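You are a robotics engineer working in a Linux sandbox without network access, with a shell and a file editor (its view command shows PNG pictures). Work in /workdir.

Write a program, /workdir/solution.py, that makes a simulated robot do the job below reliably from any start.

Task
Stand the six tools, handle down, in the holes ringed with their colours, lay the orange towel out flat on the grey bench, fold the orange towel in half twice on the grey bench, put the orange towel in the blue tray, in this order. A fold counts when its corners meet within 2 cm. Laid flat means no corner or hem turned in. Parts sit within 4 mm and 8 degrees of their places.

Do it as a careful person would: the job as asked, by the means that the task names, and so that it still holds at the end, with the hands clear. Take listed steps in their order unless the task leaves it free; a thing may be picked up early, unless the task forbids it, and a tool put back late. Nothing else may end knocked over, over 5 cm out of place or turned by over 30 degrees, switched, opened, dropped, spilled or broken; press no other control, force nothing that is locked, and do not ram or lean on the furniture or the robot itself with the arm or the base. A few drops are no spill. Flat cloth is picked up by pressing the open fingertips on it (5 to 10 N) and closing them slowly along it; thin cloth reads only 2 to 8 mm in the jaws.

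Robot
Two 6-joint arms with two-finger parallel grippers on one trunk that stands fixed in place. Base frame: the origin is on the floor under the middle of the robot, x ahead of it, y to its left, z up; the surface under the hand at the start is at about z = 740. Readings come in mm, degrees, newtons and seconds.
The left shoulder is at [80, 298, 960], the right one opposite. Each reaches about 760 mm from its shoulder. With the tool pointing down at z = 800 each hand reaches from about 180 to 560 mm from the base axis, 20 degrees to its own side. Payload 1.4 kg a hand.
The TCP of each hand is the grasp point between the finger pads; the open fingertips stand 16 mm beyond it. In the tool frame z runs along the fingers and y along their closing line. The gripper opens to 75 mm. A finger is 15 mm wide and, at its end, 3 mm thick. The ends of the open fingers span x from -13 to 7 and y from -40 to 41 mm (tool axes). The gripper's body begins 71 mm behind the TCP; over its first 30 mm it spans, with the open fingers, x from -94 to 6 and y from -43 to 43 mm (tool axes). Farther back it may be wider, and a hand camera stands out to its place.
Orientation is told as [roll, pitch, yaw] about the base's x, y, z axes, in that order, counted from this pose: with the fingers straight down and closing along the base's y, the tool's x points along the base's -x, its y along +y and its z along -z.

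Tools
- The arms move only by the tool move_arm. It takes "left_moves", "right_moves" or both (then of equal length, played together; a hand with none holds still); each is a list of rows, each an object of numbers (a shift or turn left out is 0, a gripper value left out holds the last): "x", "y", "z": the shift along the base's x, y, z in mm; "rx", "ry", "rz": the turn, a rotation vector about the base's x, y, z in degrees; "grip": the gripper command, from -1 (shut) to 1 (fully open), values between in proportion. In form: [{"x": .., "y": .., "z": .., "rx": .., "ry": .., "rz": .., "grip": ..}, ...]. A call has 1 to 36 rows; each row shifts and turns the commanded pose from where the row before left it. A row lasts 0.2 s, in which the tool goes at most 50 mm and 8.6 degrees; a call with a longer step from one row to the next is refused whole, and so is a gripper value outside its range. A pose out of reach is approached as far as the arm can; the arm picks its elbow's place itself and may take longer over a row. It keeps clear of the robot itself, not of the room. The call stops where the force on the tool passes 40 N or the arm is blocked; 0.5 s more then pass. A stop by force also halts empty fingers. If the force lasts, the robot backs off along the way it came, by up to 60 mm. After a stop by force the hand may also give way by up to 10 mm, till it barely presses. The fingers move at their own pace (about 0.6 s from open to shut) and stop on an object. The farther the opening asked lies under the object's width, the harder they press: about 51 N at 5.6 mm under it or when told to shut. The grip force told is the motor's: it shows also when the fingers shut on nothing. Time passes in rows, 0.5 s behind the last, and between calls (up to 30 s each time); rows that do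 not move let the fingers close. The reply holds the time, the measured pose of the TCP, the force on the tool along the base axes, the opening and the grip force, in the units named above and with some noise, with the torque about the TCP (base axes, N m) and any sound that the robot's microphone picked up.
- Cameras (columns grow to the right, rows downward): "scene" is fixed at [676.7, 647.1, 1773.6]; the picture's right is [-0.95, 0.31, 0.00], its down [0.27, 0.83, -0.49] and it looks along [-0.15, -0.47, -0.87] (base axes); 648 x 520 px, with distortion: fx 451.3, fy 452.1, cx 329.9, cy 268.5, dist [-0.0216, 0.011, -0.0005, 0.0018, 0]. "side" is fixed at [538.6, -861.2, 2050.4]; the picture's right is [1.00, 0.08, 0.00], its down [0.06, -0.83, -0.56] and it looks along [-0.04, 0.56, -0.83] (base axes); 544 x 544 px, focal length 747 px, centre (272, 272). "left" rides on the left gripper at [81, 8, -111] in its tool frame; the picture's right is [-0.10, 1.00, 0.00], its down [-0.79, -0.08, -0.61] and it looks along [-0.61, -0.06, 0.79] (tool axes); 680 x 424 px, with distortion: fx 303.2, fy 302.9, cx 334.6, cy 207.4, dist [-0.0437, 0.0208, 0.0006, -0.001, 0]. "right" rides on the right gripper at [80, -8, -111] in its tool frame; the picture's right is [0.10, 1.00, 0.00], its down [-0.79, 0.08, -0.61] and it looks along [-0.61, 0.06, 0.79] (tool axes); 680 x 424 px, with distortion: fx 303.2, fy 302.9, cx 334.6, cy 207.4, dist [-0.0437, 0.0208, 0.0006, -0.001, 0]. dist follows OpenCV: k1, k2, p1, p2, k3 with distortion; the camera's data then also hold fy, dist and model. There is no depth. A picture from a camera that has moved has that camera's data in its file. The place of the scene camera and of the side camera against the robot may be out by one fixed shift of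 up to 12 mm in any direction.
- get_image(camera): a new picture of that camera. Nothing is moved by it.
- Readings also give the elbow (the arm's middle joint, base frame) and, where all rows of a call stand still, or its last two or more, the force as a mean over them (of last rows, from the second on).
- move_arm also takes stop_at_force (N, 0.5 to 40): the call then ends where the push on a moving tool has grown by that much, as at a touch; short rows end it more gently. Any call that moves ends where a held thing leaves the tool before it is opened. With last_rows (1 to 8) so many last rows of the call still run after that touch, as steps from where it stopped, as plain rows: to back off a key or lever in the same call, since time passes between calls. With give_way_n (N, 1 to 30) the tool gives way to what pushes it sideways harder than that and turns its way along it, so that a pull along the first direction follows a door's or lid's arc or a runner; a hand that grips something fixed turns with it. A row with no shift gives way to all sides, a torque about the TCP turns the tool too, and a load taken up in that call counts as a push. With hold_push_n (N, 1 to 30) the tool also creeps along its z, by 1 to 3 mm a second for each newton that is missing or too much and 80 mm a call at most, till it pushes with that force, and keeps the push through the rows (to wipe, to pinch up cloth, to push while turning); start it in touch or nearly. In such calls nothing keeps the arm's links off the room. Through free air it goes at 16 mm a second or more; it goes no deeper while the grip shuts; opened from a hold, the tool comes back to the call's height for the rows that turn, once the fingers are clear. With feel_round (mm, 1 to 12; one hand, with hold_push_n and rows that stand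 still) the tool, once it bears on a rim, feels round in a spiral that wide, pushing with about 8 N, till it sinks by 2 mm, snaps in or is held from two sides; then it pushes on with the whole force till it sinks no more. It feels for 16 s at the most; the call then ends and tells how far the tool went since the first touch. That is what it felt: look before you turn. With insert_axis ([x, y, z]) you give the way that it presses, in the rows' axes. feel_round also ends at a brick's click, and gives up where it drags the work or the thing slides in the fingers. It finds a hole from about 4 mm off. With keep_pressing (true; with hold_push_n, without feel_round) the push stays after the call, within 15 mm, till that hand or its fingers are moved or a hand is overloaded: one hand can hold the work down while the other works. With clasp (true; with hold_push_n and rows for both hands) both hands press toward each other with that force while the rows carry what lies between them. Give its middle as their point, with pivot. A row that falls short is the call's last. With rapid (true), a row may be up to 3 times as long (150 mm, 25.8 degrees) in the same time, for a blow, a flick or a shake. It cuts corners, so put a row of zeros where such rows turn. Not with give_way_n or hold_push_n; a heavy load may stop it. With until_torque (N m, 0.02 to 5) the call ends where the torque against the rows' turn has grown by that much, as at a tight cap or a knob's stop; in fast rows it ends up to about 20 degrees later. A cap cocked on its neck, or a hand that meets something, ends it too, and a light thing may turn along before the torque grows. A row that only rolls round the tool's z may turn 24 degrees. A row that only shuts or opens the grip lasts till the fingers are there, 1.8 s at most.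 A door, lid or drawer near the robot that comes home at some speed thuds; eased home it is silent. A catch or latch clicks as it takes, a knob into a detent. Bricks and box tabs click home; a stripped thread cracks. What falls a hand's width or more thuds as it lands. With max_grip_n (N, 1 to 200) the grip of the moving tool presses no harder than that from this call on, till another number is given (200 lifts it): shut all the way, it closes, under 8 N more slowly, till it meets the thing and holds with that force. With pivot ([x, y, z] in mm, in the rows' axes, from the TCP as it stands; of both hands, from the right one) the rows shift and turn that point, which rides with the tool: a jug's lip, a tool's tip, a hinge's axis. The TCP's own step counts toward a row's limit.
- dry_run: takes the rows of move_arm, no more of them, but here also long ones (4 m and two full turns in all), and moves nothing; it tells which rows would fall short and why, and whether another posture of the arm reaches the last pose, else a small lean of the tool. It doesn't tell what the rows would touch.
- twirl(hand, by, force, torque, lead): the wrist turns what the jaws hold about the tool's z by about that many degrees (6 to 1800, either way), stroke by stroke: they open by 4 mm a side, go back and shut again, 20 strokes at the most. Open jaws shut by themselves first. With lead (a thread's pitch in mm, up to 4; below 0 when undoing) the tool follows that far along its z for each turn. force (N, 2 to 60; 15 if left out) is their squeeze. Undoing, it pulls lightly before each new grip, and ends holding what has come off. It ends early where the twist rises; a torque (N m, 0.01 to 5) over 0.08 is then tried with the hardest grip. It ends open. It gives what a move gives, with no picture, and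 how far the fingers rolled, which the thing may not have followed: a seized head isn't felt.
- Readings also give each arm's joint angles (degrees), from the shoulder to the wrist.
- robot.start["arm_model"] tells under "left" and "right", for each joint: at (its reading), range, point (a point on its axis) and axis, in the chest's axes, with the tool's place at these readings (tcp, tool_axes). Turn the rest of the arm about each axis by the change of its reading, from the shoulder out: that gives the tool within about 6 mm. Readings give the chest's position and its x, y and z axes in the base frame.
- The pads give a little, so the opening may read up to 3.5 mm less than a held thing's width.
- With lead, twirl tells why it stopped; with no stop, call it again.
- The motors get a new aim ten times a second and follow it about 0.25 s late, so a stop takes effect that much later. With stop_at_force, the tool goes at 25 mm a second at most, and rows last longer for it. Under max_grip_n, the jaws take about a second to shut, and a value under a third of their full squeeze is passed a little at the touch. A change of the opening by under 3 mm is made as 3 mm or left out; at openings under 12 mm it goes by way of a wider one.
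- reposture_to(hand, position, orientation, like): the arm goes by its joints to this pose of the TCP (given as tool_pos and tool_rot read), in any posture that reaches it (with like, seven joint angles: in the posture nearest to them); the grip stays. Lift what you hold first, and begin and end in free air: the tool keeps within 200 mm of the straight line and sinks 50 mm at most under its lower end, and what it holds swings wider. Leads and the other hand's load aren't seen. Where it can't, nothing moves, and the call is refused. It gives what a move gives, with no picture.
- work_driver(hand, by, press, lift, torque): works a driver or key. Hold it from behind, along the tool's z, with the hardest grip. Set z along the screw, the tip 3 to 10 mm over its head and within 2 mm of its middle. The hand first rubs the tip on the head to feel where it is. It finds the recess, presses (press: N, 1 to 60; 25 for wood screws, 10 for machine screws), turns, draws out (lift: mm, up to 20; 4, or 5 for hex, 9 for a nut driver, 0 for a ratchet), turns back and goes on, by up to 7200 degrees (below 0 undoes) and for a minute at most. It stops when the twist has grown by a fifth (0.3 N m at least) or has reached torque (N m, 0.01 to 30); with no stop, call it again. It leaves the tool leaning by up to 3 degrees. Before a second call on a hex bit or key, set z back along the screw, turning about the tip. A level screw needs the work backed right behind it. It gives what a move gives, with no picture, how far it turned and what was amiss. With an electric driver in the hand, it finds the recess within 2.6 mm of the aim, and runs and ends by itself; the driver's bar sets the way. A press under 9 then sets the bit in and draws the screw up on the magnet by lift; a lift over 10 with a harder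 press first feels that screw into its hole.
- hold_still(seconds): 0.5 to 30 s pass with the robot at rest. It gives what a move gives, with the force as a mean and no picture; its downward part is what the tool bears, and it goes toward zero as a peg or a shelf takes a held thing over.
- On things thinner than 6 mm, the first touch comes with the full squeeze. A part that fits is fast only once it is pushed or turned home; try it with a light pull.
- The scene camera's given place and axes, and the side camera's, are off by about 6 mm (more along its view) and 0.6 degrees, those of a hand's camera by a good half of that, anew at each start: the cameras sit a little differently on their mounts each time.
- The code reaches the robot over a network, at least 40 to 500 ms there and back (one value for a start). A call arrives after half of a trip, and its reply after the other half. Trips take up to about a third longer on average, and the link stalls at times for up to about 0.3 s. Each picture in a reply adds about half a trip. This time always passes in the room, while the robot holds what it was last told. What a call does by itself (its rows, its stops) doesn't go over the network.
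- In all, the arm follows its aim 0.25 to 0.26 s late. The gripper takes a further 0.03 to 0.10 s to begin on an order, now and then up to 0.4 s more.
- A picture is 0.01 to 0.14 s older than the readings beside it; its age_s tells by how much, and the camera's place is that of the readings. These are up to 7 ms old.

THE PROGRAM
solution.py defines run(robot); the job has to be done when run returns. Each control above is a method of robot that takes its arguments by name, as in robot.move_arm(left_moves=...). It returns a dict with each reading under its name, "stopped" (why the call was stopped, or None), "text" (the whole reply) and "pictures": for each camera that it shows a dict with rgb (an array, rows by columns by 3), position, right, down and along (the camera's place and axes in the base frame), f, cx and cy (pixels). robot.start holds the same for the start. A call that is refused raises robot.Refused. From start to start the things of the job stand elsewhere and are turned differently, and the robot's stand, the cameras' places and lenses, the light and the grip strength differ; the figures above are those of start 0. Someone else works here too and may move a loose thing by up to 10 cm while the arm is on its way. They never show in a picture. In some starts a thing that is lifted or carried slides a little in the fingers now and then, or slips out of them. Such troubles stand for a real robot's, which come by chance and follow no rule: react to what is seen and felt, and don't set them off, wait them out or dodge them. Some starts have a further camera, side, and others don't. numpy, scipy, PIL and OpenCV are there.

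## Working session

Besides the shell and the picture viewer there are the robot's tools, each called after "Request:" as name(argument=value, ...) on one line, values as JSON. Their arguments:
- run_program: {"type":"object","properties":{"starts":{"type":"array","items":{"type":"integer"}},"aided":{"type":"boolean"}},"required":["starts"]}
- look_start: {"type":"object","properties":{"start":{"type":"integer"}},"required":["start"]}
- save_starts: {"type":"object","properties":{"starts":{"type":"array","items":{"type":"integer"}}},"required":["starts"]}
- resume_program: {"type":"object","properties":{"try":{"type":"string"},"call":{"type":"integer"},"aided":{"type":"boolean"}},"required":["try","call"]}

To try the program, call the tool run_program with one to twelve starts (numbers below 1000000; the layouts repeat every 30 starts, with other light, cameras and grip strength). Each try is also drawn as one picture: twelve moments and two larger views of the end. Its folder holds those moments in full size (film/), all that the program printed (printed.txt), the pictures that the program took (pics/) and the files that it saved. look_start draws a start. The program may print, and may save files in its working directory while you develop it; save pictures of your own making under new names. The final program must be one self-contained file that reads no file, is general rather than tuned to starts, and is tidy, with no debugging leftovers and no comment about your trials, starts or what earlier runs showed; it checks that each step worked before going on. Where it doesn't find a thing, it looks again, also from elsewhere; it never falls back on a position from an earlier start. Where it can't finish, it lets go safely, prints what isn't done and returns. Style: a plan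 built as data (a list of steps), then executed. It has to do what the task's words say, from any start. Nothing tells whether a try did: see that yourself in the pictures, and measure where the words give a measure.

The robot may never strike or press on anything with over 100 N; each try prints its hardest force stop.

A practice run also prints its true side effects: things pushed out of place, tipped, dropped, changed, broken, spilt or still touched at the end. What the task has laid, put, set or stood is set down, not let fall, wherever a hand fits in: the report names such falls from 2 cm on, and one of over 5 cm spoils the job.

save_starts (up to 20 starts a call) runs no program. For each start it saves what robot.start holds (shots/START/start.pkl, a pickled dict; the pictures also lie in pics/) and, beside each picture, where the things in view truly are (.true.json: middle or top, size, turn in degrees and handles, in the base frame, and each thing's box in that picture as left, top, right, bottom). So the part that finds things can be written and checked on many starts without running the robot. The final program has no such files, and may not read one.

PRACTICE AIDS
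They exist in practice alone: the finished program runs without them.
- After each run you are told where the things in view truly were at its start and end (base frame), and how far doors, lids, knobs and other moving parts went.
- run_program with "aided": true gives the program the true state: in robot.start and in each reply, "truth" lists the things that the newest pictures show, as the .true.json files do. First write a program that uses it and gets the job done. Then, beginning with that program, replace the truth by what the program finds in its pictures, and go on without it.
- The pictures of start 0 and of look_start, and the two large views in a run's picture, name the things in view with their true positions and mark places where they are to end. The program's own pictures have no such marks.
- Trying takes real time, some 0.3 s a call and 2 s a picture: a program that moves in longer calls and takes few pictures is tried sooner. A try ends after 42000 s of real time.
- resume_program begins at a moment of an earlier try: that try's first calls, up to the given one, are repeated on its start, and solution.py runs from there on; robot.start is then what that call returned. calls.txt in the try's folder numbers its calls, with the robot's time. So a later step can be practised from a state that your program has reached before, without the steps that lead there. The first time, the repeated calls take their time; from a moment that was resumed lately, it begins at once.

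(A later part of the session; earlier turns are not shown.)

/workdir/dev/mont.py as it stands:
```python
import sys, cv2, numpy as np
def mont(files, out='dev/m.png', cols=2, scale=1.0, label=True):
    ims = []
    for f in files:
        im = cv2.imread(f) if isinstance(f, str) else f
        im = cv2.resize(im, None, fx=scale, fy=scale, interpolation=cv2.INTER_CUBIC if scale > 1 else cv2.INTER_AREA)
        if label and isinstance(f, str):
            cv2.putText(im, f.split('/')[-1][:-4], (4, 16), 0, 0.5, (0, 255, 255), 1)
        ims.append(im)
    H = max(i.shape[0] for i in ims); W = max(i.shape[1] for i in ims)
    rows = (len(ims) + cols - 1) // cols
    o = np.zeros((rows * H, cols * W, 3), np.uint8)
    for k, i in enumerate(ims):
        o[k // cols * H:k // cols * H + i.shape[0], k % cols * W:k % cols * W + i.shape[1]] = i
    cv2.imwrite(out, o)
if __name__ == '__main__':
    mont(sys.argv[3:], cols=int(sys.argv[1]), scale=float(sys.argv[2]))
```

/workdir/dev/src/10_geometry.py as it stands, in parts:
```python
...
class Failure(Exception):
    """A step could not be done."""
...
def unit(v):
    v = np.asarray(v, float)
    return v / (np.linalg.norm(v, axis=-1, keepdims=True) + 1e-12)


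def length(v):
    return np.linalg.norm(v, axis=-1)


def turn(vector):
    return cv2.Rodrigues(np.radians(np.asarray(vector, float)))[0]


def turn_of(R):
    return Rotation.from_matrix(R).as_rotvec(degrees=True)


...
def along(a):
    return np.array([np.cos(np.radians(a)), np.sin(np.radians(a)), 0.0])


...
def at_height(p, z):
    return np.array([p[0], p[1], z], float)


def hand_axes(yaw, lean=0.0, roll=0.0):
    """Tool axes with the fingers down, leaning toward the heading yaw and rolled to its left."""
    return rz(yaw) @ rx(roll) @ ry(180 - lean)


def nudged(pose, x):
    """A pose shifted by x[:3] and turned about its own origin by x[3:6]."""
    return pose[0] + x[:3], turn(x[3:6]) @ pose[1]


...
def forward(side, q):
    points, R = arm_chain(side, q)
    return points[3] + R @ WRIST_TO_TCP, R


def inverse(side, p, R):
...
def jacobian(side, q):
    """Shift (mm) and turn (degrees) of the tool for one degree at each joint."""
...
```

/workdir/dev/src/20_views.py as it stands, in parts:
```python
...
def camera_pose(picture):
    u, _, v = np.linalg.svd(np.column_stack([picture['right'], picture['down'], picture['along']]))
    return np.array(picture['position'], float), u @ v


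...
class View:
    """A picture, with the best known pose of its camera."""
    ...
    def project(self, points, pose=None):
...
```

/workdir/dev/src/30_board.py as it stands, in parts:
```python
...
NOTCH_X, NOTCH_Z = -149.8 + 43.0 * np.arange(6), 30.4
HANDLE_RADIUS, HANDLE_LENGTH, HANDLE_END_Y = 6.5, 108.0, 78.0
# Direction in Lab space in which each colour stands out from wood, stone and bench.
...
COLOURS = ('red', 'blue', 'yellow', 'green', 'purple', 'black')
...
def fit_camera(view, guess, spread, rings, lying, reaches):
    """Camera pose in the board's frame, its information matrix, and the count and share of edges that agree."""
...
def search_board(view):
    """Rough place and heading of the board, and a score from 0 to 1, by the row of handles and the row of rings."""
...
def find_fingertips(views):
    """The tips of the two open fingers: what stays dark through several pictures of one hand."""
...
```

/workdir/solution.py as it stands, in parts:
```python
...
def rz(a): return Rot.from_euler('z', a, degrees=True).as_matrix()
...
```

View /workdir/dev/m.png

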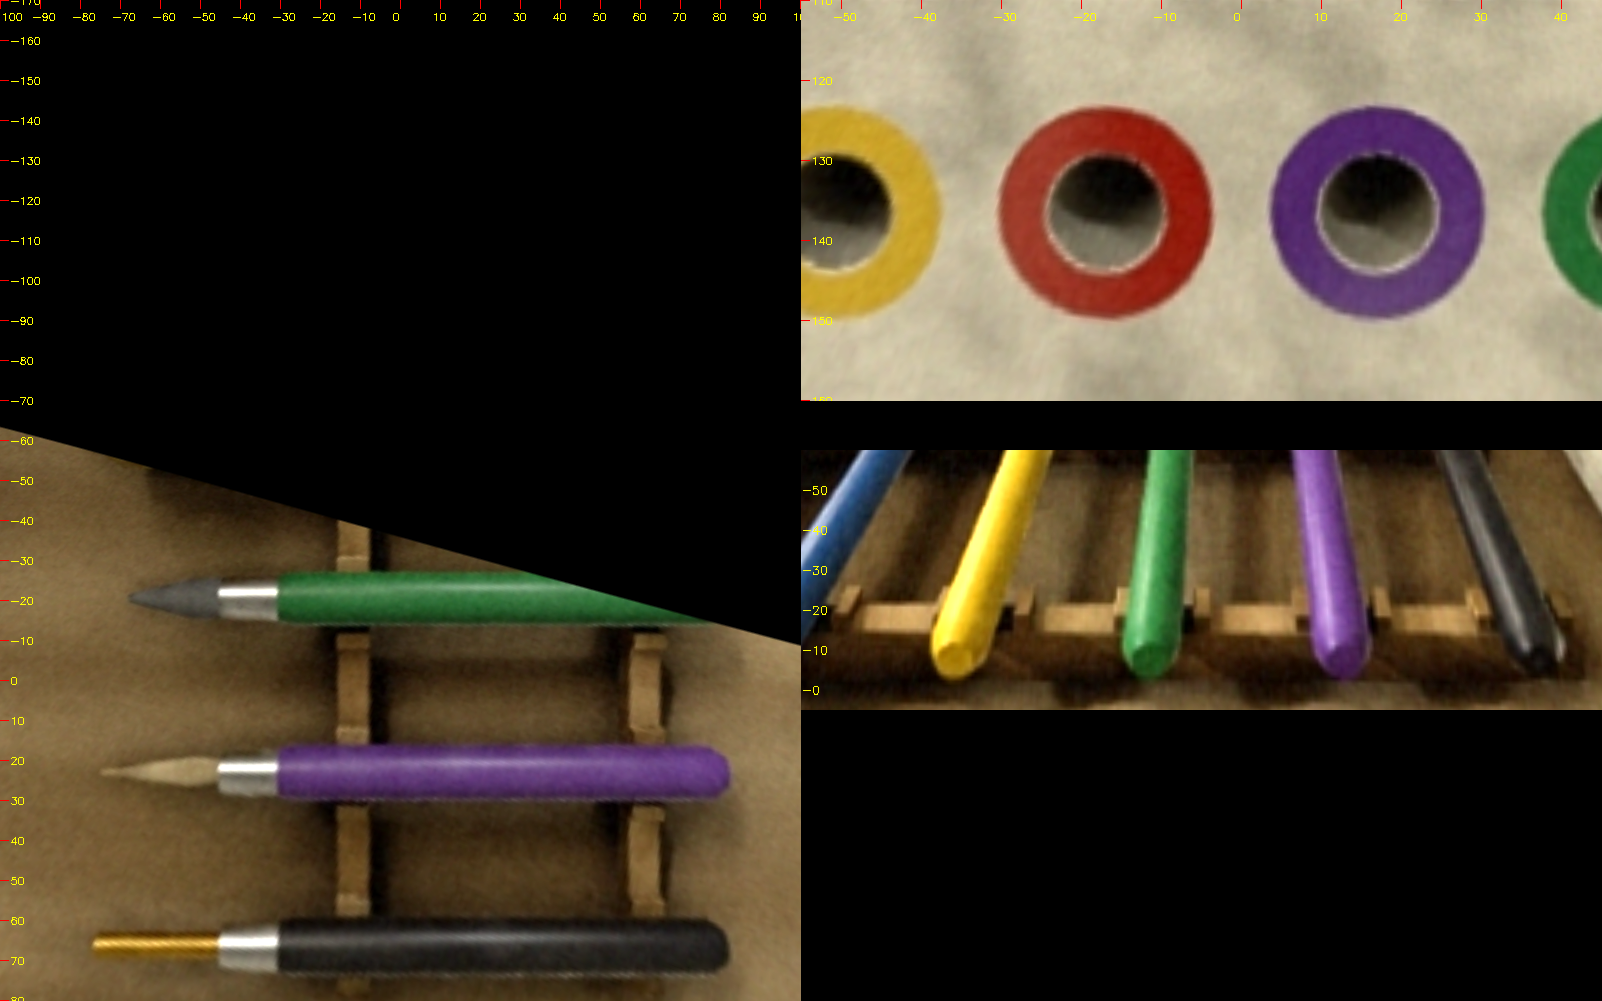

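```bash
cd /workdir; sed -i 's/HANDLE_END_Y = 6.5, 108.0, 78.0/HANDLE_END_Y = 6.5, 110.0, 80.0/' dev/src/30_board.py
cat > dev/src/40_arms.py <<'EOF'


# ---------------------------------------------------------------- arms

FULL_OPENING = 75.0
FINGERTIPS = np.array([[5.8, -39.0, 13.5], [5.8, 39.0, 13.5]])
# How far the command must lead each joint before it moves, upward and downward in angle.
FRICTION = np.array([[0.3, 1.5, 0.85, 1.3, 1.1, 0.85], [-0.3, -1.45, -1.35, -1.3, -1.1, -0.85]])
GEAR_PLAY = np.array([0.25, 0.0, 0.0, 0.0, 0.1, 0.1])
STIFFNESS = np.array([80.0, 80.0, 80.0, 10.0, 10.0, 10.0])  # N m for one radian
WRIST_LEAD = np.array([0.0, 0.0, 0.0, 0.6, 0.6, 0.6])  # rows by which the slow wrist is led
# Spread of an arm's errors: six joint offsets, the camera's shift and turn, the wrist's sag.
ARM_ERROR_SPREAD = np.array([1.0, 1.0, 1.2, 2.0, 2.0, 2.0, 3.5, 3.5, 3.5, 0.35, 0.35, 0.35, 0.4])


class Arm:
    """One arm: what it reads, what it was told, and its calibration."""

    def __init__(self, name, start):
        self.name, self.side = name, SIDES[name]
        self.errors = np.zeros(len(ARM_ERROR_SPREAD))
        self.q, self.way = None, np.zeros(6)
        self.read(start)
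        self.aim = self.q.copy()
        p, R = forward(self.side, self.q)
        C, axes = camera_pose(start['pictures'][name])
        self.given_mount = R.T @ (C - p), R.T @ axes

    def read(self, reply):
        R = Rotation.from_euler('xyz', reply[self.name + '_tool_rot'], degrees=True).as_matrix() @ hand_axes(0)
        self.note(inverse(self.side, np.array(reply[self.name + '_tool_pos']), R))
        self.width = reply[self.name + '_gripper_width']
        self.force = np.array(reply.get(self.name + '_mean force', reply[self.name + '_ft_force']))

    def read_picture(self, picture):
        C, axes = camera_pose(picture)
        R = axes @ self.given_mount[1].T
        self.note(inverse(self.side, C - R @ self.given_mount[0], R))

    def note(self, q):
        if self.q is not None:
            self.way = np.clip(self.way + (q - self.q) / np.maximum(GEAR_PLAY, 0.2), -1, 1)
        self.q = q

    def true_joints(self, q, way=0.0, errors=None):
        errors = self.errors if errors is None else errors
        reach = UPPER_ARM * np.sin(np.radians(q[1])) + FOREARM * np.sin(np.radians(q[1] + q[2] - ELBOW_BEND))
        sag = np.array([0, 0.0013 * (reach - 300), 0, (0.9 + errors[12]) * np.sin(np.radians(q[1:4].sum())), 0, 0])
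        return q + errors[:6] + sag - GEAR_PLAY * way

    def joints_for(self, pose):
        q = inverse(self.side, *pose)
        return 2 * q - self.true_joints(q)

    def slack(self, pose):
        q = self.joints_for(pose)
        return slack(q) if q[2] > ELBOW_BEND + 3 else q[2] - 24 - length(forward(self.side, self.true_joints(q))[0] - pose[0]) / 3

    @property
    def pose(self):
        return forward(self.side, self.true_joints(self.q, self.way))

    def mount(self, errors=None):
        return nudged(self.given_mount, (self.errors if errors is None else errors)[6:12])

    def camera(self, pose=None, errors=None):
        (p, R), (C, axes) = pose or self.pose, self.mount(errors)
        return p + R @ C, R @ axes

    def tool_for(self, camera):
        C, axes = self.mount()
        R = camera[1] @ axes.T
        return camera[0] - R @ C, R

    def hide_gripper(self, view):
        """Marks the fingers and the gripper's body as not to be read in this hand's picture."""
        half = self.width / 2
        parts = [[(x, y, z) for x, z in ((9, -69), (-90, -69), (9, -90)) for y in (-60, 60)]]
        for s in (-1, 1):
            parts.append([(x, s * (half + y), z) for x, z, thick in ((8, 17, 4), (-5, 17, 4), (8, -8, 7), (-22, -8, 7)) for y in (-0.5, thick)])
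            parts.append([(x, s * (half + y), z) for x, z, thick in ((8, -8, 7), (-22, -8, 7), (9, -50, 19), (9, -70, 21), (-72, -70, 21))
                          for y in (-0.5, thick)])
        for part in parts:
            hull = cv2.convexHull(np.round(view.project(part, self.mount())).astype(np.int32))
            cv2.fillConvexPoly(view.free, hull, 0)
        view.free = cv2.erode(view.free, np.ones((3, 3)))

    def lean_for(self, q, force):
        """How far the command must lie beyond the joints for the tool to push with this force."""
        return np.degrees(np.degrees(jacobian(self.side, q)[:3].T @ force / 1000) / STIFFNESS)

    def aims(self, track):
        """Commands, one for each row, that take the joints along a track in spite of their friction."""
        where, lead, out = self.q.copy(), np.clip(self.aim - self.q, FRICTION[1], FRICTION[0]), []
        for k, q in enumerate(track):
            step = q - where
            moves = abs(step) > 0.12
            lead = np.where(moves, np.where(step > 0, FRICTION[0], FRICTION[1]), lead)
            where = np.where(moves, q, where)
            out.append(where + lead + WRIST_LEAD * (track[min(k + 1, len(track) - 1)] - q))
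        return out


def pose_between(a, b, share):
    return a[0] + share * (b[0] - a[0]), turn(share * turn_of(b[1] @ a[1].T)) @ a[1]


class Rig:
    """Both arms and all cameras."""

    def __init__(self, robot):
        self.robot = robot
        self.arms = {name: Arm(name, robot.start) for name in SIDES}
        self.left, self.right = self.arms['left'], self.arms['right']
        self.fixed = {name: camera_pose(p) for name, p in robot.start['pictures'].items() if name not in SIDES}
        self.stopped = None

    def other(self, arm):
        return self.right if arm is self.left else self.left

    def look(self, name):
        picture = self.robot.get_image(camera=name)['pictures'][name]
        if name in self.fixed:
            return View(name, picture, self.fixed[name])
        arm = self.arms[name]
        arm.read_picture(picture)
        view = View(name, picture, arm.camera())
        view.joints = arm.q, arm.way
        arm.hide_gripper(view)
        return view

    def play(self, aims, grips=None, rest=0, **options):
        """Sends joint commands, a list for each arm, as rows; grips lists an opening (mm) or None for each of them."""
        grips = grips or {}
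        rows = {arm: [] for arm in aims}
        last = {arm: forward(arm.side, arm.aim) for arm in aims}
        for k in range(len(next(iter(aims.values())))):
            poses = {arm: forward(arm.side, aims[arm][k]) for arm in aims}
            steps = {arm: np.append(poses[arm][0] - last[arm][0], turn_of(poses[arm][1] @ last[arm][1].T)) for arm in aims}
            parts = 1 + int(max(max(length(s[:3]) / 49, length(s[3:]) / 8.5) for s in steps.values()))
            for arm in aims:
                row = dict(zip(('x', 'y', 'z', 'rx', 'ry', 'rz'), (steps[arm] / parts).tolist()))
                if arm in grips and grips[arm][k] is not None:
                    row['grip'] = float(np.clip(2 * grips[arm][k] / FULL_OPENING - 1, -1, 1))
                rows[arm] += [row] * parts
            last = poses
        count = len(next(iter(rows.values()))) + rest
        for first in range(0, count, 36):
            reply = self.robot.move_arm(**{arm.name + '_moves': (rows[arm] + [{}] * rest)[first:first + 36] for arm in aims}, **options)
            self.take(reply)
            if self.stopped:
                break
        for arm in aims:
            arm.aim = arm.q.copy() if self.stopped else aims[arm][-1]
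        return not self.stopped

    def take(self, reply):
        self.stopped = reply['stopped']
        for arm in self.arms.values():
            arm.read(reply)

    def tracks(self, paths, speed, straight=True):
        """Joint tracks, row by row, through the waypoints of each arm; all arms pass their waypoints together."""
        last = {arm: arm.pose for arm in paths}
        tracks = {arm: [] for arm in paths}
        for k in range(len(next(iter(paths.values())))):
            ends = {arm: (arm.joints_for(last[arm]), arm.joints_for(paths[arm][k])) for arm in paths}
            need = max(max(length(paths[arm][k][0] - last[arm][0]) / (0.2 * speed), length(turn_of(paths[arm][k][1] @ last[arm][1].T)) / 6.5,
                           abs(ends[arm][1] - ends[arm][0]).max() / 7) for arm in paths)
            shares = np.linspace(0, 1, int(np.ceil(need + 1e-6)) + 1)[1:]
            for arm in paths:
                a, b = ends[arm]
                tracks[arm] += [arm.joints_for(pose_between(last[arm], paths[arm][k], s)) if straight else a + s * (b - a) for s in shares]
                last[arm] = paths[arm][k]
        return tracks

    def move(self, paths, speed=160.0, straight=True, opening=None, rest=1, push=None):
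        """Moves the arms through their waypoints, setting the opening at the outset and pushing as told all along."""
        aims = {}
        for arm, track in self.tracks(paths, speed, straight).items():
            track = [np.clip(q, [-170, -80, 20, -86, -86, -116], [170, 115, 165, 86, 86, 116]) for q in track]
            aims[arm] = [a + (0 if push is None else arm.lean_for(q, push)) for a, q in zip(arm.aims(track), track)]
        grips = {arm: [opening] * len(aims[arm]) for arm in aims}
        return self.play(aims, grips, rest)

    def grip(self, arms, openings, rest=0, **options):
        """Takes the fingers through a list of openings, one for each row, with the arms at rest."""
        return self.play({arm: [arm.aim] * len(openings) for arm in arms}, {arm: openings for arm in arms}, rest, **options)

    def settle(self, goals, tolerance=1.5, point=np.zeros(3), weights=(1, 1, 1), tries=5):
        """Works the joints free of their friction until a point of each tool is at its goal; tells the largest miss."""
        for attempt in range(tries + 1):
            aims, worst = {}, 0.0
            for arm, goal in goals.items():
                p, R = arm.pose
                miss = np.append((goal[0] + goal[1] @ point - p - R @ point) * weights, turn_of(goal[1] @ R.T))
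                worst = max(worst, length(miss[:3]))
                if length(miss[:3]) < tolerance and length(miss[3:]) < 1.5 + tolerance / 2:
                    continue
                J = jacobian(arm.side, arm.q)
                J[:3] = (J[:3] + np.radians(np.cross(J[3:].T, R @ point)).T) * np.array(weights)[:, None]
                free, scale = np.ones(6, bool), np.array([1, 1, 1, 0.6, 0.6, 0.6])
                for _ in range(2):
                    A = J * scale[:, None] * free
                    step = np.linalg.solve(A.T @ A + np.diag([0.6, 0.6, 0.6, 0.05, 0.05, 0.02]), A.T @ (miss * scale))
                    free = abs(step) > [0.12, 0.15, 0.15, 0.05, 0.05, 0.3]
                lead = arm.aim - arm.q
                needed = np.where(step > 0, FRICTION[0], FRICTION[1]) * 0.9
                needed = np.where(lead / needed > 0.75, lead, needed)
                aims[arm] = [arm.q + np.where(free, step + needed, 0.6 * lead)]
            if not aims or attempt == tries:
                break
            self.play(aims, rest=2)
        return worst
EOF
cat > dev/src/50_survey.py <<'EOF'


# ---------------------------------------------------------------- finding the board and calibrating on it

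class Board:
    """Where the board is, which ring has which colour, and which tools still lie in which notches."""

    def __init__(self, xy, yaw):
        self.place = np.array([xy[0], xy[1], yaw], float)
        self.rings = {'black': 0, 'yellow': 1, 'red': 2, 'purple': 3, 'green': 4, 'blue': 5}
        self.lying = {c: (np.array([x, HANDLE_END_Y, NOTCH_Z]), np.array([0.0, -1.0, 0.0])) for c, x in zip(COLOURS, NOTCH_X)}

    @property
    def pose(self):
        return at_height(self.place, BENCH), rz(self.place[2])

    def to_base(self, points):
        return self.pose[0] + np.asarray(points, float) @ self.pose[1].T

    def local(self, pose):
        origin, R = self.pose
        return R.T @ (pose[0] - origin), R.T @ pose[1]

    def placed(self, pose):
        return self.to_base(pose[0]), self.pose[1] @ pose[1]

    def sight(self, view):
        """The camera's pose against the board from this picture alone, with its information matrix, or None."""
        guesses = [self.local(view.pose)]
        xy, yaw, score = search_board(view)
        if score > 0.3:
            guesses.append(Board(xy, yaw).local(view.pose))
        reaches = (10, 6, 4, 3, 2) if view.name in SIDES else (5, 4, 3, 2)
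        fits = [fit_camera(view, guess, np.repeat([30.0, 4.0], 3), self.rings, self.lying, reaches) for guess in guesses]
        pose, information, agree, share = max(fits, key=lambda fit: fit[2])
        return (pose, information) if agree > 70 and share > 0.6 else None


def viewing_pose(arm, target, distance, yaw, roll=0.0):
    """A hand pose that shows the target in the free upper half of the picture, as nearly from above as the arm allows."""
    for lean in range(0, 70, 4):
        R = hand_axes(yaw, lean, roll)
        pose = target - distance * R @ unit([-0.43, 0, 0.9]) - R @ arm.mount()[0], R
        if arm.slack(pose) > 6 and pose[0][0] > 200 and pose[0][2] > BENCH + 120:
            return pose
    return None


def calibrate(rig, board, sightings, fingertips):
    """Fits the board's place, the arms' errors and the fixed cameras to all sightings of the board at once."""
    names = list(rig.arms) + list(rig.fixed)
    spreads = [ARM_ERROR_SPREAD if name in rig.arms else np.repeat([6.0, 0.5], 3) for name in names]
    cuts = np.cumsum([3] + [len(s) for s in spreads])[:-1]
    floor = np.diag(np.repeat([0.7, 0.15], 3) ** 2)
    weights = [np.linalg.cholesky(np.linalg.inv(3 * np.linalg.inv(information) + floor)).T for _, _, information in sightings]

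    def misfit(x):
        place, *errors = np.split(x, cuts)
        errors, trial = dict(zip(names, errors)), Board(place[:2], place[2])
        out = [x[3:] / np.concatenate(spreads)]
        for (view, seen, _), weight in zip(sightings, weights):
            e = errors[view.name]
            if view.name in rig.arms:
                arm = rig.arms[view.name]
                pose = trial.local(arm.camera(forward(arm.side, arm.true_joints(*view.joints, e)), e))
            else:
                pose = trial.local(nudged(view.pose, e))
            out.append(weight @ np.append(pose[0] - seen[0], turn_of(pose[1] @ seen[1].T)))
        for view, tips in fingertips:
            out.append((view.project(FINGERTIPS, rig.arms[view.name].mount(errors[view.name])) - tips).ravel() / 0.8)
        return np.concatenate(out)

    solved = least_squares(misfit, np.append(board.place, np.zeros(sum(map(len, spreads)))), loss='soft_l1', f_scale=2.0, max_nfev=25)
    board.place, *errors = np.split(solved.x, cuts)
    return dict(zip(names, errors)), solved.fun


def rest_pose(arm):
    """Raised at its own side, out of the cameras' and the other arm's way."""
    return np.array([260.0, 400.0 * arm.side, 1020.0]), hand_axes(25 * arm.side, 20)


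def survey(rig):
    """Finds the board, looks at it from several sides with each hand, and calibrates."""
    rig.move({arm: [rest_pose(arm)] for arm in rig.arms.values()}, straight=False, opening=FULL_OPENING, rest=3)
    views = [rig.look(name) for name in list(rig.fixed) + ['left']]
    xy, yaw, score = max((search_board(view) for view in views), key=lambda found: found[2])
    if score < 0.3:
        raise Failure('the tool board is not in view')
    board = Board(xy, yaw)
    shots = {'left': ((-20, 330, 0, 0), (20, 260, -45, 10), (60, 250, 30, -12), (-60, 260, 85, 0), (10, 250, 70, -25), (0, 280, 110, 15)),
             'right': ((-20, 430, 55, 0), (30, 380, 25, 20), (0, 380, 95, -10), (-30, 420, 75, 15), (0, 400, 45, -15))}
    fingertips = []
    for arm in (rig.right, rig.left):
        own = []
        for x, distance, yaw, roll in shots[arm.name]:
            pose = viewing_pose(arm, board.to_base([x, 0, NOTCH_Z]), distance, yaw, roll)
            if pose is not None:
                rig.move({arm: [pose]}, straight=False, rest=4)
                own.append(rig.look(arm.name))
        if arm is rig.right:
            rig.move({arm: [rest_pose(arm)]}, straight=False)
        views += own
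        tips = find_fingertips(own)
        if tips is not None and length(tips - own[0].project(FINGERTIPS, arm.mount())).max() < 30:
            fingertips.append((own[0], tips))
    sightings = [(view, *seen) for view in views for seen in [board.sight(view)] if seen]
    errors, fun = calibrate(rig, board, sightings, fingertips)
    for name, error in errors.items():
        if name in rig.arms:
            rig.arms[name].errors = error
        else:
            rig.fixed[name] = nudged(rig.fixed[name], error)
    LOG('survey', len(views), [v.name[0] for v, _, _ in sightings], len(fingertips), board.place, 'cost', (fun ** 2).sum(), len(fun), errors)
    return board
EOF
cat > dev/devlib.py <<'EOF'


# ======== development helpers (not part of the final program)
import os, pickle, time, traceback
np.set_printoptions(precision=1, suppress=True, linewidth=220)
_STATE = dict(t=0.0, calls=0, truth={}, n=0)
def LOG(*a):
    with open('log.txt', 'a') as f:
        print('%6.1f #%d' % (_STATE['t'], _STATE['calls']), *[round(float(x), 2) if isinstance(x, (float, np.floating)) else x for x in a], file=f)
def SAVE(name, image):
    _STATE['n'] += 1
    cv2.imwrite('d%03d_%s.png' % (_STATE['n'], name), np.ascontiguousarray(image[..., ::-1]) if image.ndim == 3 else image)
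def DUMP(name, thing):
    _STATE['n'] += 1
    pickle.dump(thing, open('d%03d_%s.pkl' % (_STATE['n'], name), 'wb'))
def TRUTH(name):
    return _STATE['truth'].get(name)
class Spy:
    def __init__(self, robot):
        self._r = robot; self.start = robot.start; self.Refused = robot.Refused
        self._see(robot.start)
    def _see(self, r):
        _STATE['t'] = r.get('t', _STATE['t'])
        for o in r.get('truth', []):
            if 'centre' in o: _STATE['truth'][o['name']] = o
        odd = {k: v for k, v in r.items() if not any(s in k for s in ('tool_', 'ft_force', 'torque', 'gripper_', 'joint angles', 'elbow', 'chest', 'truth', 'pictures', 'text', 'arm_model', 'joints allow', 'mean force', 'taken')) and k != 't' and v}
        if odd: LOG('  REPLY', odd)
    def __getattr__(self, name):
        def call(**k):
            r = getattr(self._r, name)(**k)
            _STATE['calls'] += 1
            self._see(r)
            return r
        return call
def CHECKPOINT(tag, rig, *things):
    robot, rig.robot = rig.robot, None
    pickle.dump((rig, things), open('cp_%d.pkl' % _STATE['calls'], 'wb'))
    rig.robot = robot
    LOG('checkpoint', tag)
def RESTORE(robot, path):
    rig, things = pickle.load(open(path, 'rb'))
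    rig.robot = robot
    _STATE['calls'] = int(path.split('_')[-1][:-4])
    return (rig, *things)
EOF
cat > dev/build.sh <<'EOF'
#!/bin/bash
# usage: build.sh main.py
cd /workdir; cat dev/src/[0-8]*.py dev/devlib.py "$1" > solution.py && python3 -c "
import ast;ast.parse(open('/workdir/solution.py').read())" && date
EOF
chmod +x dev/build.sh
cat > dev/t1.py <<'EOF'

def run(robot):
    robot = Spy(robot)
    rig = Rig(robot)
    t = time.process_time()
    board = survey(rig)
    LOG('cpu', time.process_time() - t, TRUTH('tool board'))
    L, R = rig.left, rig.right
    shots = []
    goal = (np.array([430., 200, 900]), hand_axes(0, 45))
    rig.move({L: [goal]}, straight=False, opening=13)
    LOG('move err', L.pose[0] - goal[0]); LOG('settled', rig.settle({L: goal}, 1.0))
    for tgt, d, yaw in (([340, 200, 930], 330, 75), ([340, 200, 960], 300, 100)):
        A = hand_axes(yaw, 52)
        pose = np.array(tgt) - d * A @ unit([-0.43, 0, 0.9]) - A @ R.mount()[0], A
        LOG(R.slack(pose), pose[0])
        rig.move({R: [pose]}, straight=False, rest=4)
        shots.append((rig.look('right'), L.pose))
    for n in rig.fixed: shots.append((rig.look(n), L.pose))
    DUMP('shots', shots)
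    rig.move({R: [rest_pose(R)]}, straight=False)
    rng = np.random.default_rng(1)
    for k in range(8):
        goal = (np.array([rng.uniform(450, 640), rng.uniform(150, 350), rng.uniform(880, 920)]), hand_axes(rng.uniform(-20, 20), 57))
        rig.move({L: [goal]}, rest=2)
        e0 = L.pose[0] - goal[0]; c = _STATE['calls']
        LOG('move err', e0, 'settled', rig.settle({L: goal}, 0.6, weights=(1, 1, .4)), L.pose[0] - goal[0], turn_of(L.pose[1] @ goal[1].T), _STATE['calls'] - c)
    # press on the bare bench
    for lean, p in ((0, [300., -60, 0]), (25, [330., -60, 0])):
        A = hand_axes(30, lean)
        top = (at_height(p, 800), A)
        rig.move({R: [top]}, straight=False, opening=40)
        rig.move({R: [(at_height(p, 760), A)]}, speed=60); rig.settle({R: (at_height(p, 760), A)}, 2)
        for f in (0, 3, 6, 9, 12):
            goal = (at_height(p, 755), A)
            rig.move({R: [goal]}, speed=30, push=-f * UP, rest=5)
            LOG('press', lean, f, R.pose[0], turn_of(R.pose[1] @ A.T), R.force, R.aim - R.q)
        rig.move({R: [top]})
EOF
dev/build.sh dev/t1.py
```

```text
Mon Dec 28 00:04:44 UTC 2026
```

Request:
run_program(starts=[1], aided=true)

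```text
start 1: the program crashed; ended at 62 s after 33 calls; force stops 0; side effects: none; picture: runs/005_start1/film.png
truly, at the start (base frame, mm): tool stand middle [625.0, 211.0, 772.0], turned -99.0 degrees; red mop brush middle [343.0, 256.0, 770.0], turned -9.0 degrees; blue ball stylus middle [386.0, 251.0, 770.0], turned -9.0 degrees; yellow sponge stick middle [428.0, 244.0, 770.0], turned -9.0 degrees; green rubber shaper middle [471.0, 241.0, 770.0], turned -9.0 degrees; purple liner brush middle [513.0, 231.0, 770.0], turned -9.0 degrees; black hole punch middle [556.0, 224.0, 770.0], turned -9.0 degrees; orange towel middle [509.0, -27.0, 762.0], its own corners [[435.0, 19.0, 743.0], [503.0, -89.0, 745.0], [628.0, -125.0, 747.0], [494.0, 34.0, 764.0]], 30% lying open; grey bench top [530.0, -35.0, 740.0], turned -90.0 degrees; blue tray top [501.0, -352.0, 744.0], turned -89.0 degrees; tool board middle [491.0, 231.0, 754.0], turned -99.0 degrees
truly, at the end (base frame, mm): tool stand middle [625.0, 211.0, 772.0], turned -99.0 degrees; red mop brush middle [343.0, 256.0, 770.0], turned -9.0 degrees; blue ball stylus middle [386.0, 251.0, 770.0], turned -9.0 degrees; yellow sponge stick middle [428.0, 244.0, 770.0], turned -9.0 degrees; green rubber shaper middle [471.0, 241.0, 770.0], turned -9.0 degrees; purple liner brush middle [513.0, 231.0, 770.0], turned -9.0 degrees; black hole punch middle [556.0, 224.0, 770.0], turned -9.0 degrees; orange towel middle [509.0, -27.0, 762.0], its own corners [[435.0, 19.0, 743.0], [503.0, -89.0, 745.0], [628.0, -125.0, 747.0], [494.0, 34.0, 764.0]], 30% lying open; grey bench top [530.0, -35.0, 740.0], turned -90.0 degrees; blue tray top [501.0, -352.0, 744.0], turned -89.0 degrees;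 tool board middle [491.0, 231.0, 754.0], turned -99.0 degrees
Traceback (most recent call last):
  File "solution.py", line 777, in run
    DUMP('shots', shots)
    ~~~~^^^^^^^^^^^^^^^^
  File "solution.py", line 728, in DUMP
    pickle.dump(thing, open('d%03d_%s.pkl' % (_STATE['n'], name), 'wb'))
    ~~~~~~~~~~~^^^^^^^^^^^^^^^^^^^^^^^^^^^^^^^^^^^^^^^^^^^^^^^^^^^^^^^^^
_pickle.PicklingError: Can't pickle <class '<run_path>.View'>: import of module '<run_path>' failed
```

```bash
cd /workdir; cat runs/005_start1/log.txt; python3 - <<'EOF'
p='dev/devlib.py'
s=open(p).read()
s=s.replace("class Spy:\n    def __init__(self, robot):\n","def ALIAS():\n    import sys, types\n    m = types.ModuleType('<run_path>'); m.__dict__.update(globals()); sys.modules['<run_path>'] = m\nclass Spy:\n    def __init__(self, robot):\n        ALIAS()\n")
open(p,'w').write(s)
EOF
cat > dev/env.py <<'EOF'
import glob, sys
sys.path.insert(0, '/workdir/dev')
for _f in sorted(glob.glob('/workdir/dev/src/[0-8]*.py')) + ['/workdir/dev/devlib.py']:
    exec(compile(open(_f).read(), _f, 'exec'))
ALIAS()
from mont import mont
def LOG(*a): print(*[round(float(x), 2) if isinstance(x, (float, np.floating)) else x for x in a])
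def SAVE(name, image): pass
def DUMP(name, thing): pass
def load(f): return pickle.load(open(f, 'rb'))
EOF
dev/build.sh dev/t1.py
```

```text
  44.3 #25 survey 13 ['s', 's', 'l', 'r', 'r', 'r', 'r', 'r', 'l', 'l', 'l', 'l', 'l'] 2 [484.9 229.7  -9. ] cost 107.62 124 {'left': array([-0. ,  0.2,  0.1,  1.1,  0.4, -1.7,  0.8,  1. , -2.9, -0.1, -0.1,  0.6, -0.1]), 'right': array([-0.5,  1.2, -0.8,  2.9, -0.3, -2.9, -1.1, -1. , -0.7, -0.1, -0.1,  0. , -0.3]), 'scene': array([  1.2,  10.1, -11. ,   0. ,  -0.1,  -0.1]), 'side': array([ 2.9,  2.4, -2.6, -0.1,  0.3,  0.2])}
  44.3 #25 cpu 6.04 {'name': 'tool board', 'centre': [491.0, 231.0, 754.0], 'size': [220.0, 340.0, 28.0], 'yaw': -99.0, 'tilt': 0, 'foot_top_z': [740.0, 768.0]}
  53.1 #26 move err [ 1.5  0.8 -0.1]
  54.3 #27 settled 0.79
  54.3 #27 40.13 [284.5  23.8 994.9]
  58.9 #29 43.01 [ 359.1   45.7 1018.4]
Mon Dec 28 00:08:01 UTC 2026
```

Request:
run_program(starts=[1], aided=true)

```text
start 1: the program ran to its end; ended at 144 s after 84 calls; force stops 0; side effects: none; picture: runs/006_start1/film.png
truly, at the start (base frame, mm): tool stand middle [625.0, 211.0, 772.0], turned -99.0 degrees; red mop brush middle [343.0, 256.0, 770.0], turned -9.0 degrees; blue ball stylus middle [386.0, 251.0, 770.0], turned -9.0 degrees; yellow sponge stick middle [428.0, 244.0, 770.0], turned -9.0 degrees; green rubber shaper middle [471.0, 241.0, 770.0], turned -9.0 degrees; purple liner brush middle [513.0, 231.0, 770.0], turned -9.0 degrees; black hole punch middle [556.0, 224.0, 770.0], turned -9.0 degrees; orange towel middle [509.0, -27.0, 762.0], its own corners [[435.0, 19.0, 743.0], [503.0, -89.0, 745.0], [628.0, -125.0, 747.0], [494.0, 34.0, 764.0]], 30% lying open; grey bench top [530.0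, -35.0, 740.0], turned -90.0 degrees; blue tray top [501.0, -352.0, 744.0], turned -89.0 degrees; tool board middle [491.0, 231.0, 754.0], turned -99.0 degrees
truly, at the end (base frame, mm): tool stand middle [625.0, 211.0, 772.0], turned -99.0 degrees; red mop brush middle [343.0, 256.0, 770.0], turned -9.0 degrees; blue ball stylus middle [386.0, 251.0, 770.0], turned -9.0 degrees; yellow sponge stick middle [428.0, 244.0, 770.0], turned -9.0 degrees; green rubber shaper middle [471.0, 241.0, 770.0], turned -9.0 degrees; purple liner brush middle [513.0, 231.0, 770.0], turned -9.0 degrees; black hole punch middle [556.0, 224.0, 770.0], turned -9.0 degrees; orange towel middle [509.0, -27.0, 762.0], its own corners [[435.0, 19.0, 743.0], [503.0, -89.0, 745.0], [628.0, -125.0, 747.0], [494.0, 34.0, 764.0]], 30% lying open; grey bench top [530.0, -35.0, 740.0], turned -90.0 degrees; blue tray top [501.0, -352.0, 744.0], turned -89.0 degrees; tool board middle [491.0, 231.0, 754.0], turned -99.0 degrees; blue tray middle [501.0, -352.0, 755.0], turned -89.0 degrees
```

```bash
cd /workdir && ls dev dev/src runs && wc -l dev/src/* && cat runs/006_start1/log.txt
```

```text
dev:
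G.pkl
a1.py
a2.py
a3.py
a4.py
a5.py
a6.py
a7.py
a8.py
a9.py
build.sh
devlib.py
env.py
fits.pkl
kin0.py
m.png
m1.png
m2.png
mont.py
src
t1.py
vis0.py

dev/src:
10_geometry.py
20_views.py
30_board.py
40_arms.py
50_survey.py

runs:
002_start0
003_start0
004_start0
004_start2
004_start7
005_start1
006_start1
  127 dev/src/10_geometry.py
  103 dev/src/20_views.py
  154 dev/src/30_board.py
  214 dev/src/40_arms.py
  115 dev/src/50_survey.py
  713 total
  44.5 #25 survey 13 ['s', 's', 'l', 'r', 'r', 'r', 'r', 'r', 'l', 'l', 'l', 'l', 'l'] 2 [484.9 229.6  -8.9] cost 89.97 124 {'left': array([-0.1,  0.2, -0.1,  1.3,  0.4, -1.4,  0.9,  0.3, -2.2, -0.1, -0.1,  0.2, -0.1]), 'right': array([-0.6,  1.1, -0.6,  2.8, -0.3, -2.9, -1.2, -0.8, -0.5, -0.1, -0.1,  0. , -0.2]), 'scene': array([  1.4,   9.9, -10.9,   0. ,  -0.1,  -0.1]), 'side': array([ 2.8,  2.4, -2.6, -0.1,  0.3,  0.2])}
  44.5 #25 cpu 6.4 {'name': 'tool board', 'centre': [491.0, 231.0, 754.0], 'size': [220.0, 340.0, 28.0], 'yaw': -99.0, 'tilt': 0, 'foot_top_z': [740.0, 768.0]}
  53.4 #26 move err [1.3 0.9 0. ]
  55.8 #28 settled 0.9
  55.8 #28 40.29 [284.7  23.5 994.9]
  60.4 #30 42.92 [ 359.4   45.5 1018.4]
  74.4 #39 move err [-1.2 -2.1 -0.9] settled 0.32 [-0.1 -0.1  0.7] [-0.1 -0.2  0.1] 3
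  81.0 #44 move err [-0.8  1.  -0.7] settled 0.45 [ 0.4 -0.2  0.3] [-0.2 -0.1 -0.1] 4
  87.4 #49 move err [-1.3 -1.3 -2.8] settled 0.53 [0.3 0.2 1. ] [ 0.2  0.2 -0. ] 4
  90.6 #51 move err [ 0.5 -0.4 -1. ] settled 0.33 [-0.3 -0.1 -0.2] [0.1 0.3 0.2] 1
  98.2 #57 move err [ 1.6 -3.3 -1.1] settled 0.8 [ 0.   0.7 -1. ] [0.2 0.2 0.4] 5
 104.2 #61 move err [ 0.9  0.7 -1.1] settled 0.45 [-0.4  0.  -0.2] [0.3 0.4 0.2] 3
 107.8 #63 move err [-0.1 -0.1 -2.1] settled 0.51 [ 0.1  0.5 -0.4] [-0.2  0.   0.1] 1
 111.2 #65 move err [ 0.2 -3.3  1.4] settled 0.47 [-0.4  0.3 -0.2] [0.3 0.1 0.1] 1
 120.3 #70 press 0 0 [302.3 -59.6 755. ] [ 0.2 -0.  -0.2] [-2.2 -2.4  1.3] [ 0.4  1.3 -1.  -1.3  1.1 -0.2]
 122.2 #71 press 0 3 [303.7 -59.5 755.2] [ 0.2 -0.6 -0.3] [2.6 1.9 2.6] [ 0.3 -0.7  1.4 -1.4  1.  -0.3]
 123.9 #72 press 0 6 [302.3 -60.2 754.6] [ 0.3 -0.4 -0.2] [3.1 1.7 5. ] [ 0.2  0.8  1.4  0.9 -0.7 -0.3]
 125.7 #73 press 0 9 [302.6 -60.  753.7] [ 0.3 -0.5 -0.2] [-1.1 -2.5  6.8] [ 0.3  2.8 -0.5  0.7 -0.1 -0.3]
 127.5 #74 press 0 12 [302.8 -60.  753.2] [ 0.1 -0.3 -0.2] [-1.  -1.8 11.7] [ 0.3  4.   0.4 -0.2  0.5 -0.3]
 135.5 #79 press 25 0 [329.3 -58.6 755.9] [ 0.1 -0.   0.3] [-0.6 -0.6  6.3] [-0.3  1.7  0.9 -1.4 -0.9  0.9]
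 137.3 #80 press 25 3 [329.  -59.2 755.5] [-0.1  0.   0.3] [-0.5 -0.2  9.9] [-0.3  2.4  1.3 -0.1  1.   0.8]
 139.1 #81 press 25 6 [328.5 -59.4 754.7] [-0.   0.1  0.1] [-1.4 -1.1 12.9] [-0.3  2.9  1.8  1.2  0.9  0.5]
 140.9 #82 press 25 9 [327.4 -60.2 754.2] [-0.2  0.4  0.2] [-1.5  0.3 15.1] [-0.4  3.8  2.3  4.9  0.8 -1.1]
 142.7 #83 press 25 12 [327.6 -60.  754. ] [-0.2  0.4  0.2] [-1.5  0.4 17.8] [-0.3  4.5  2.9  3.6  0.9 -1.1]
```

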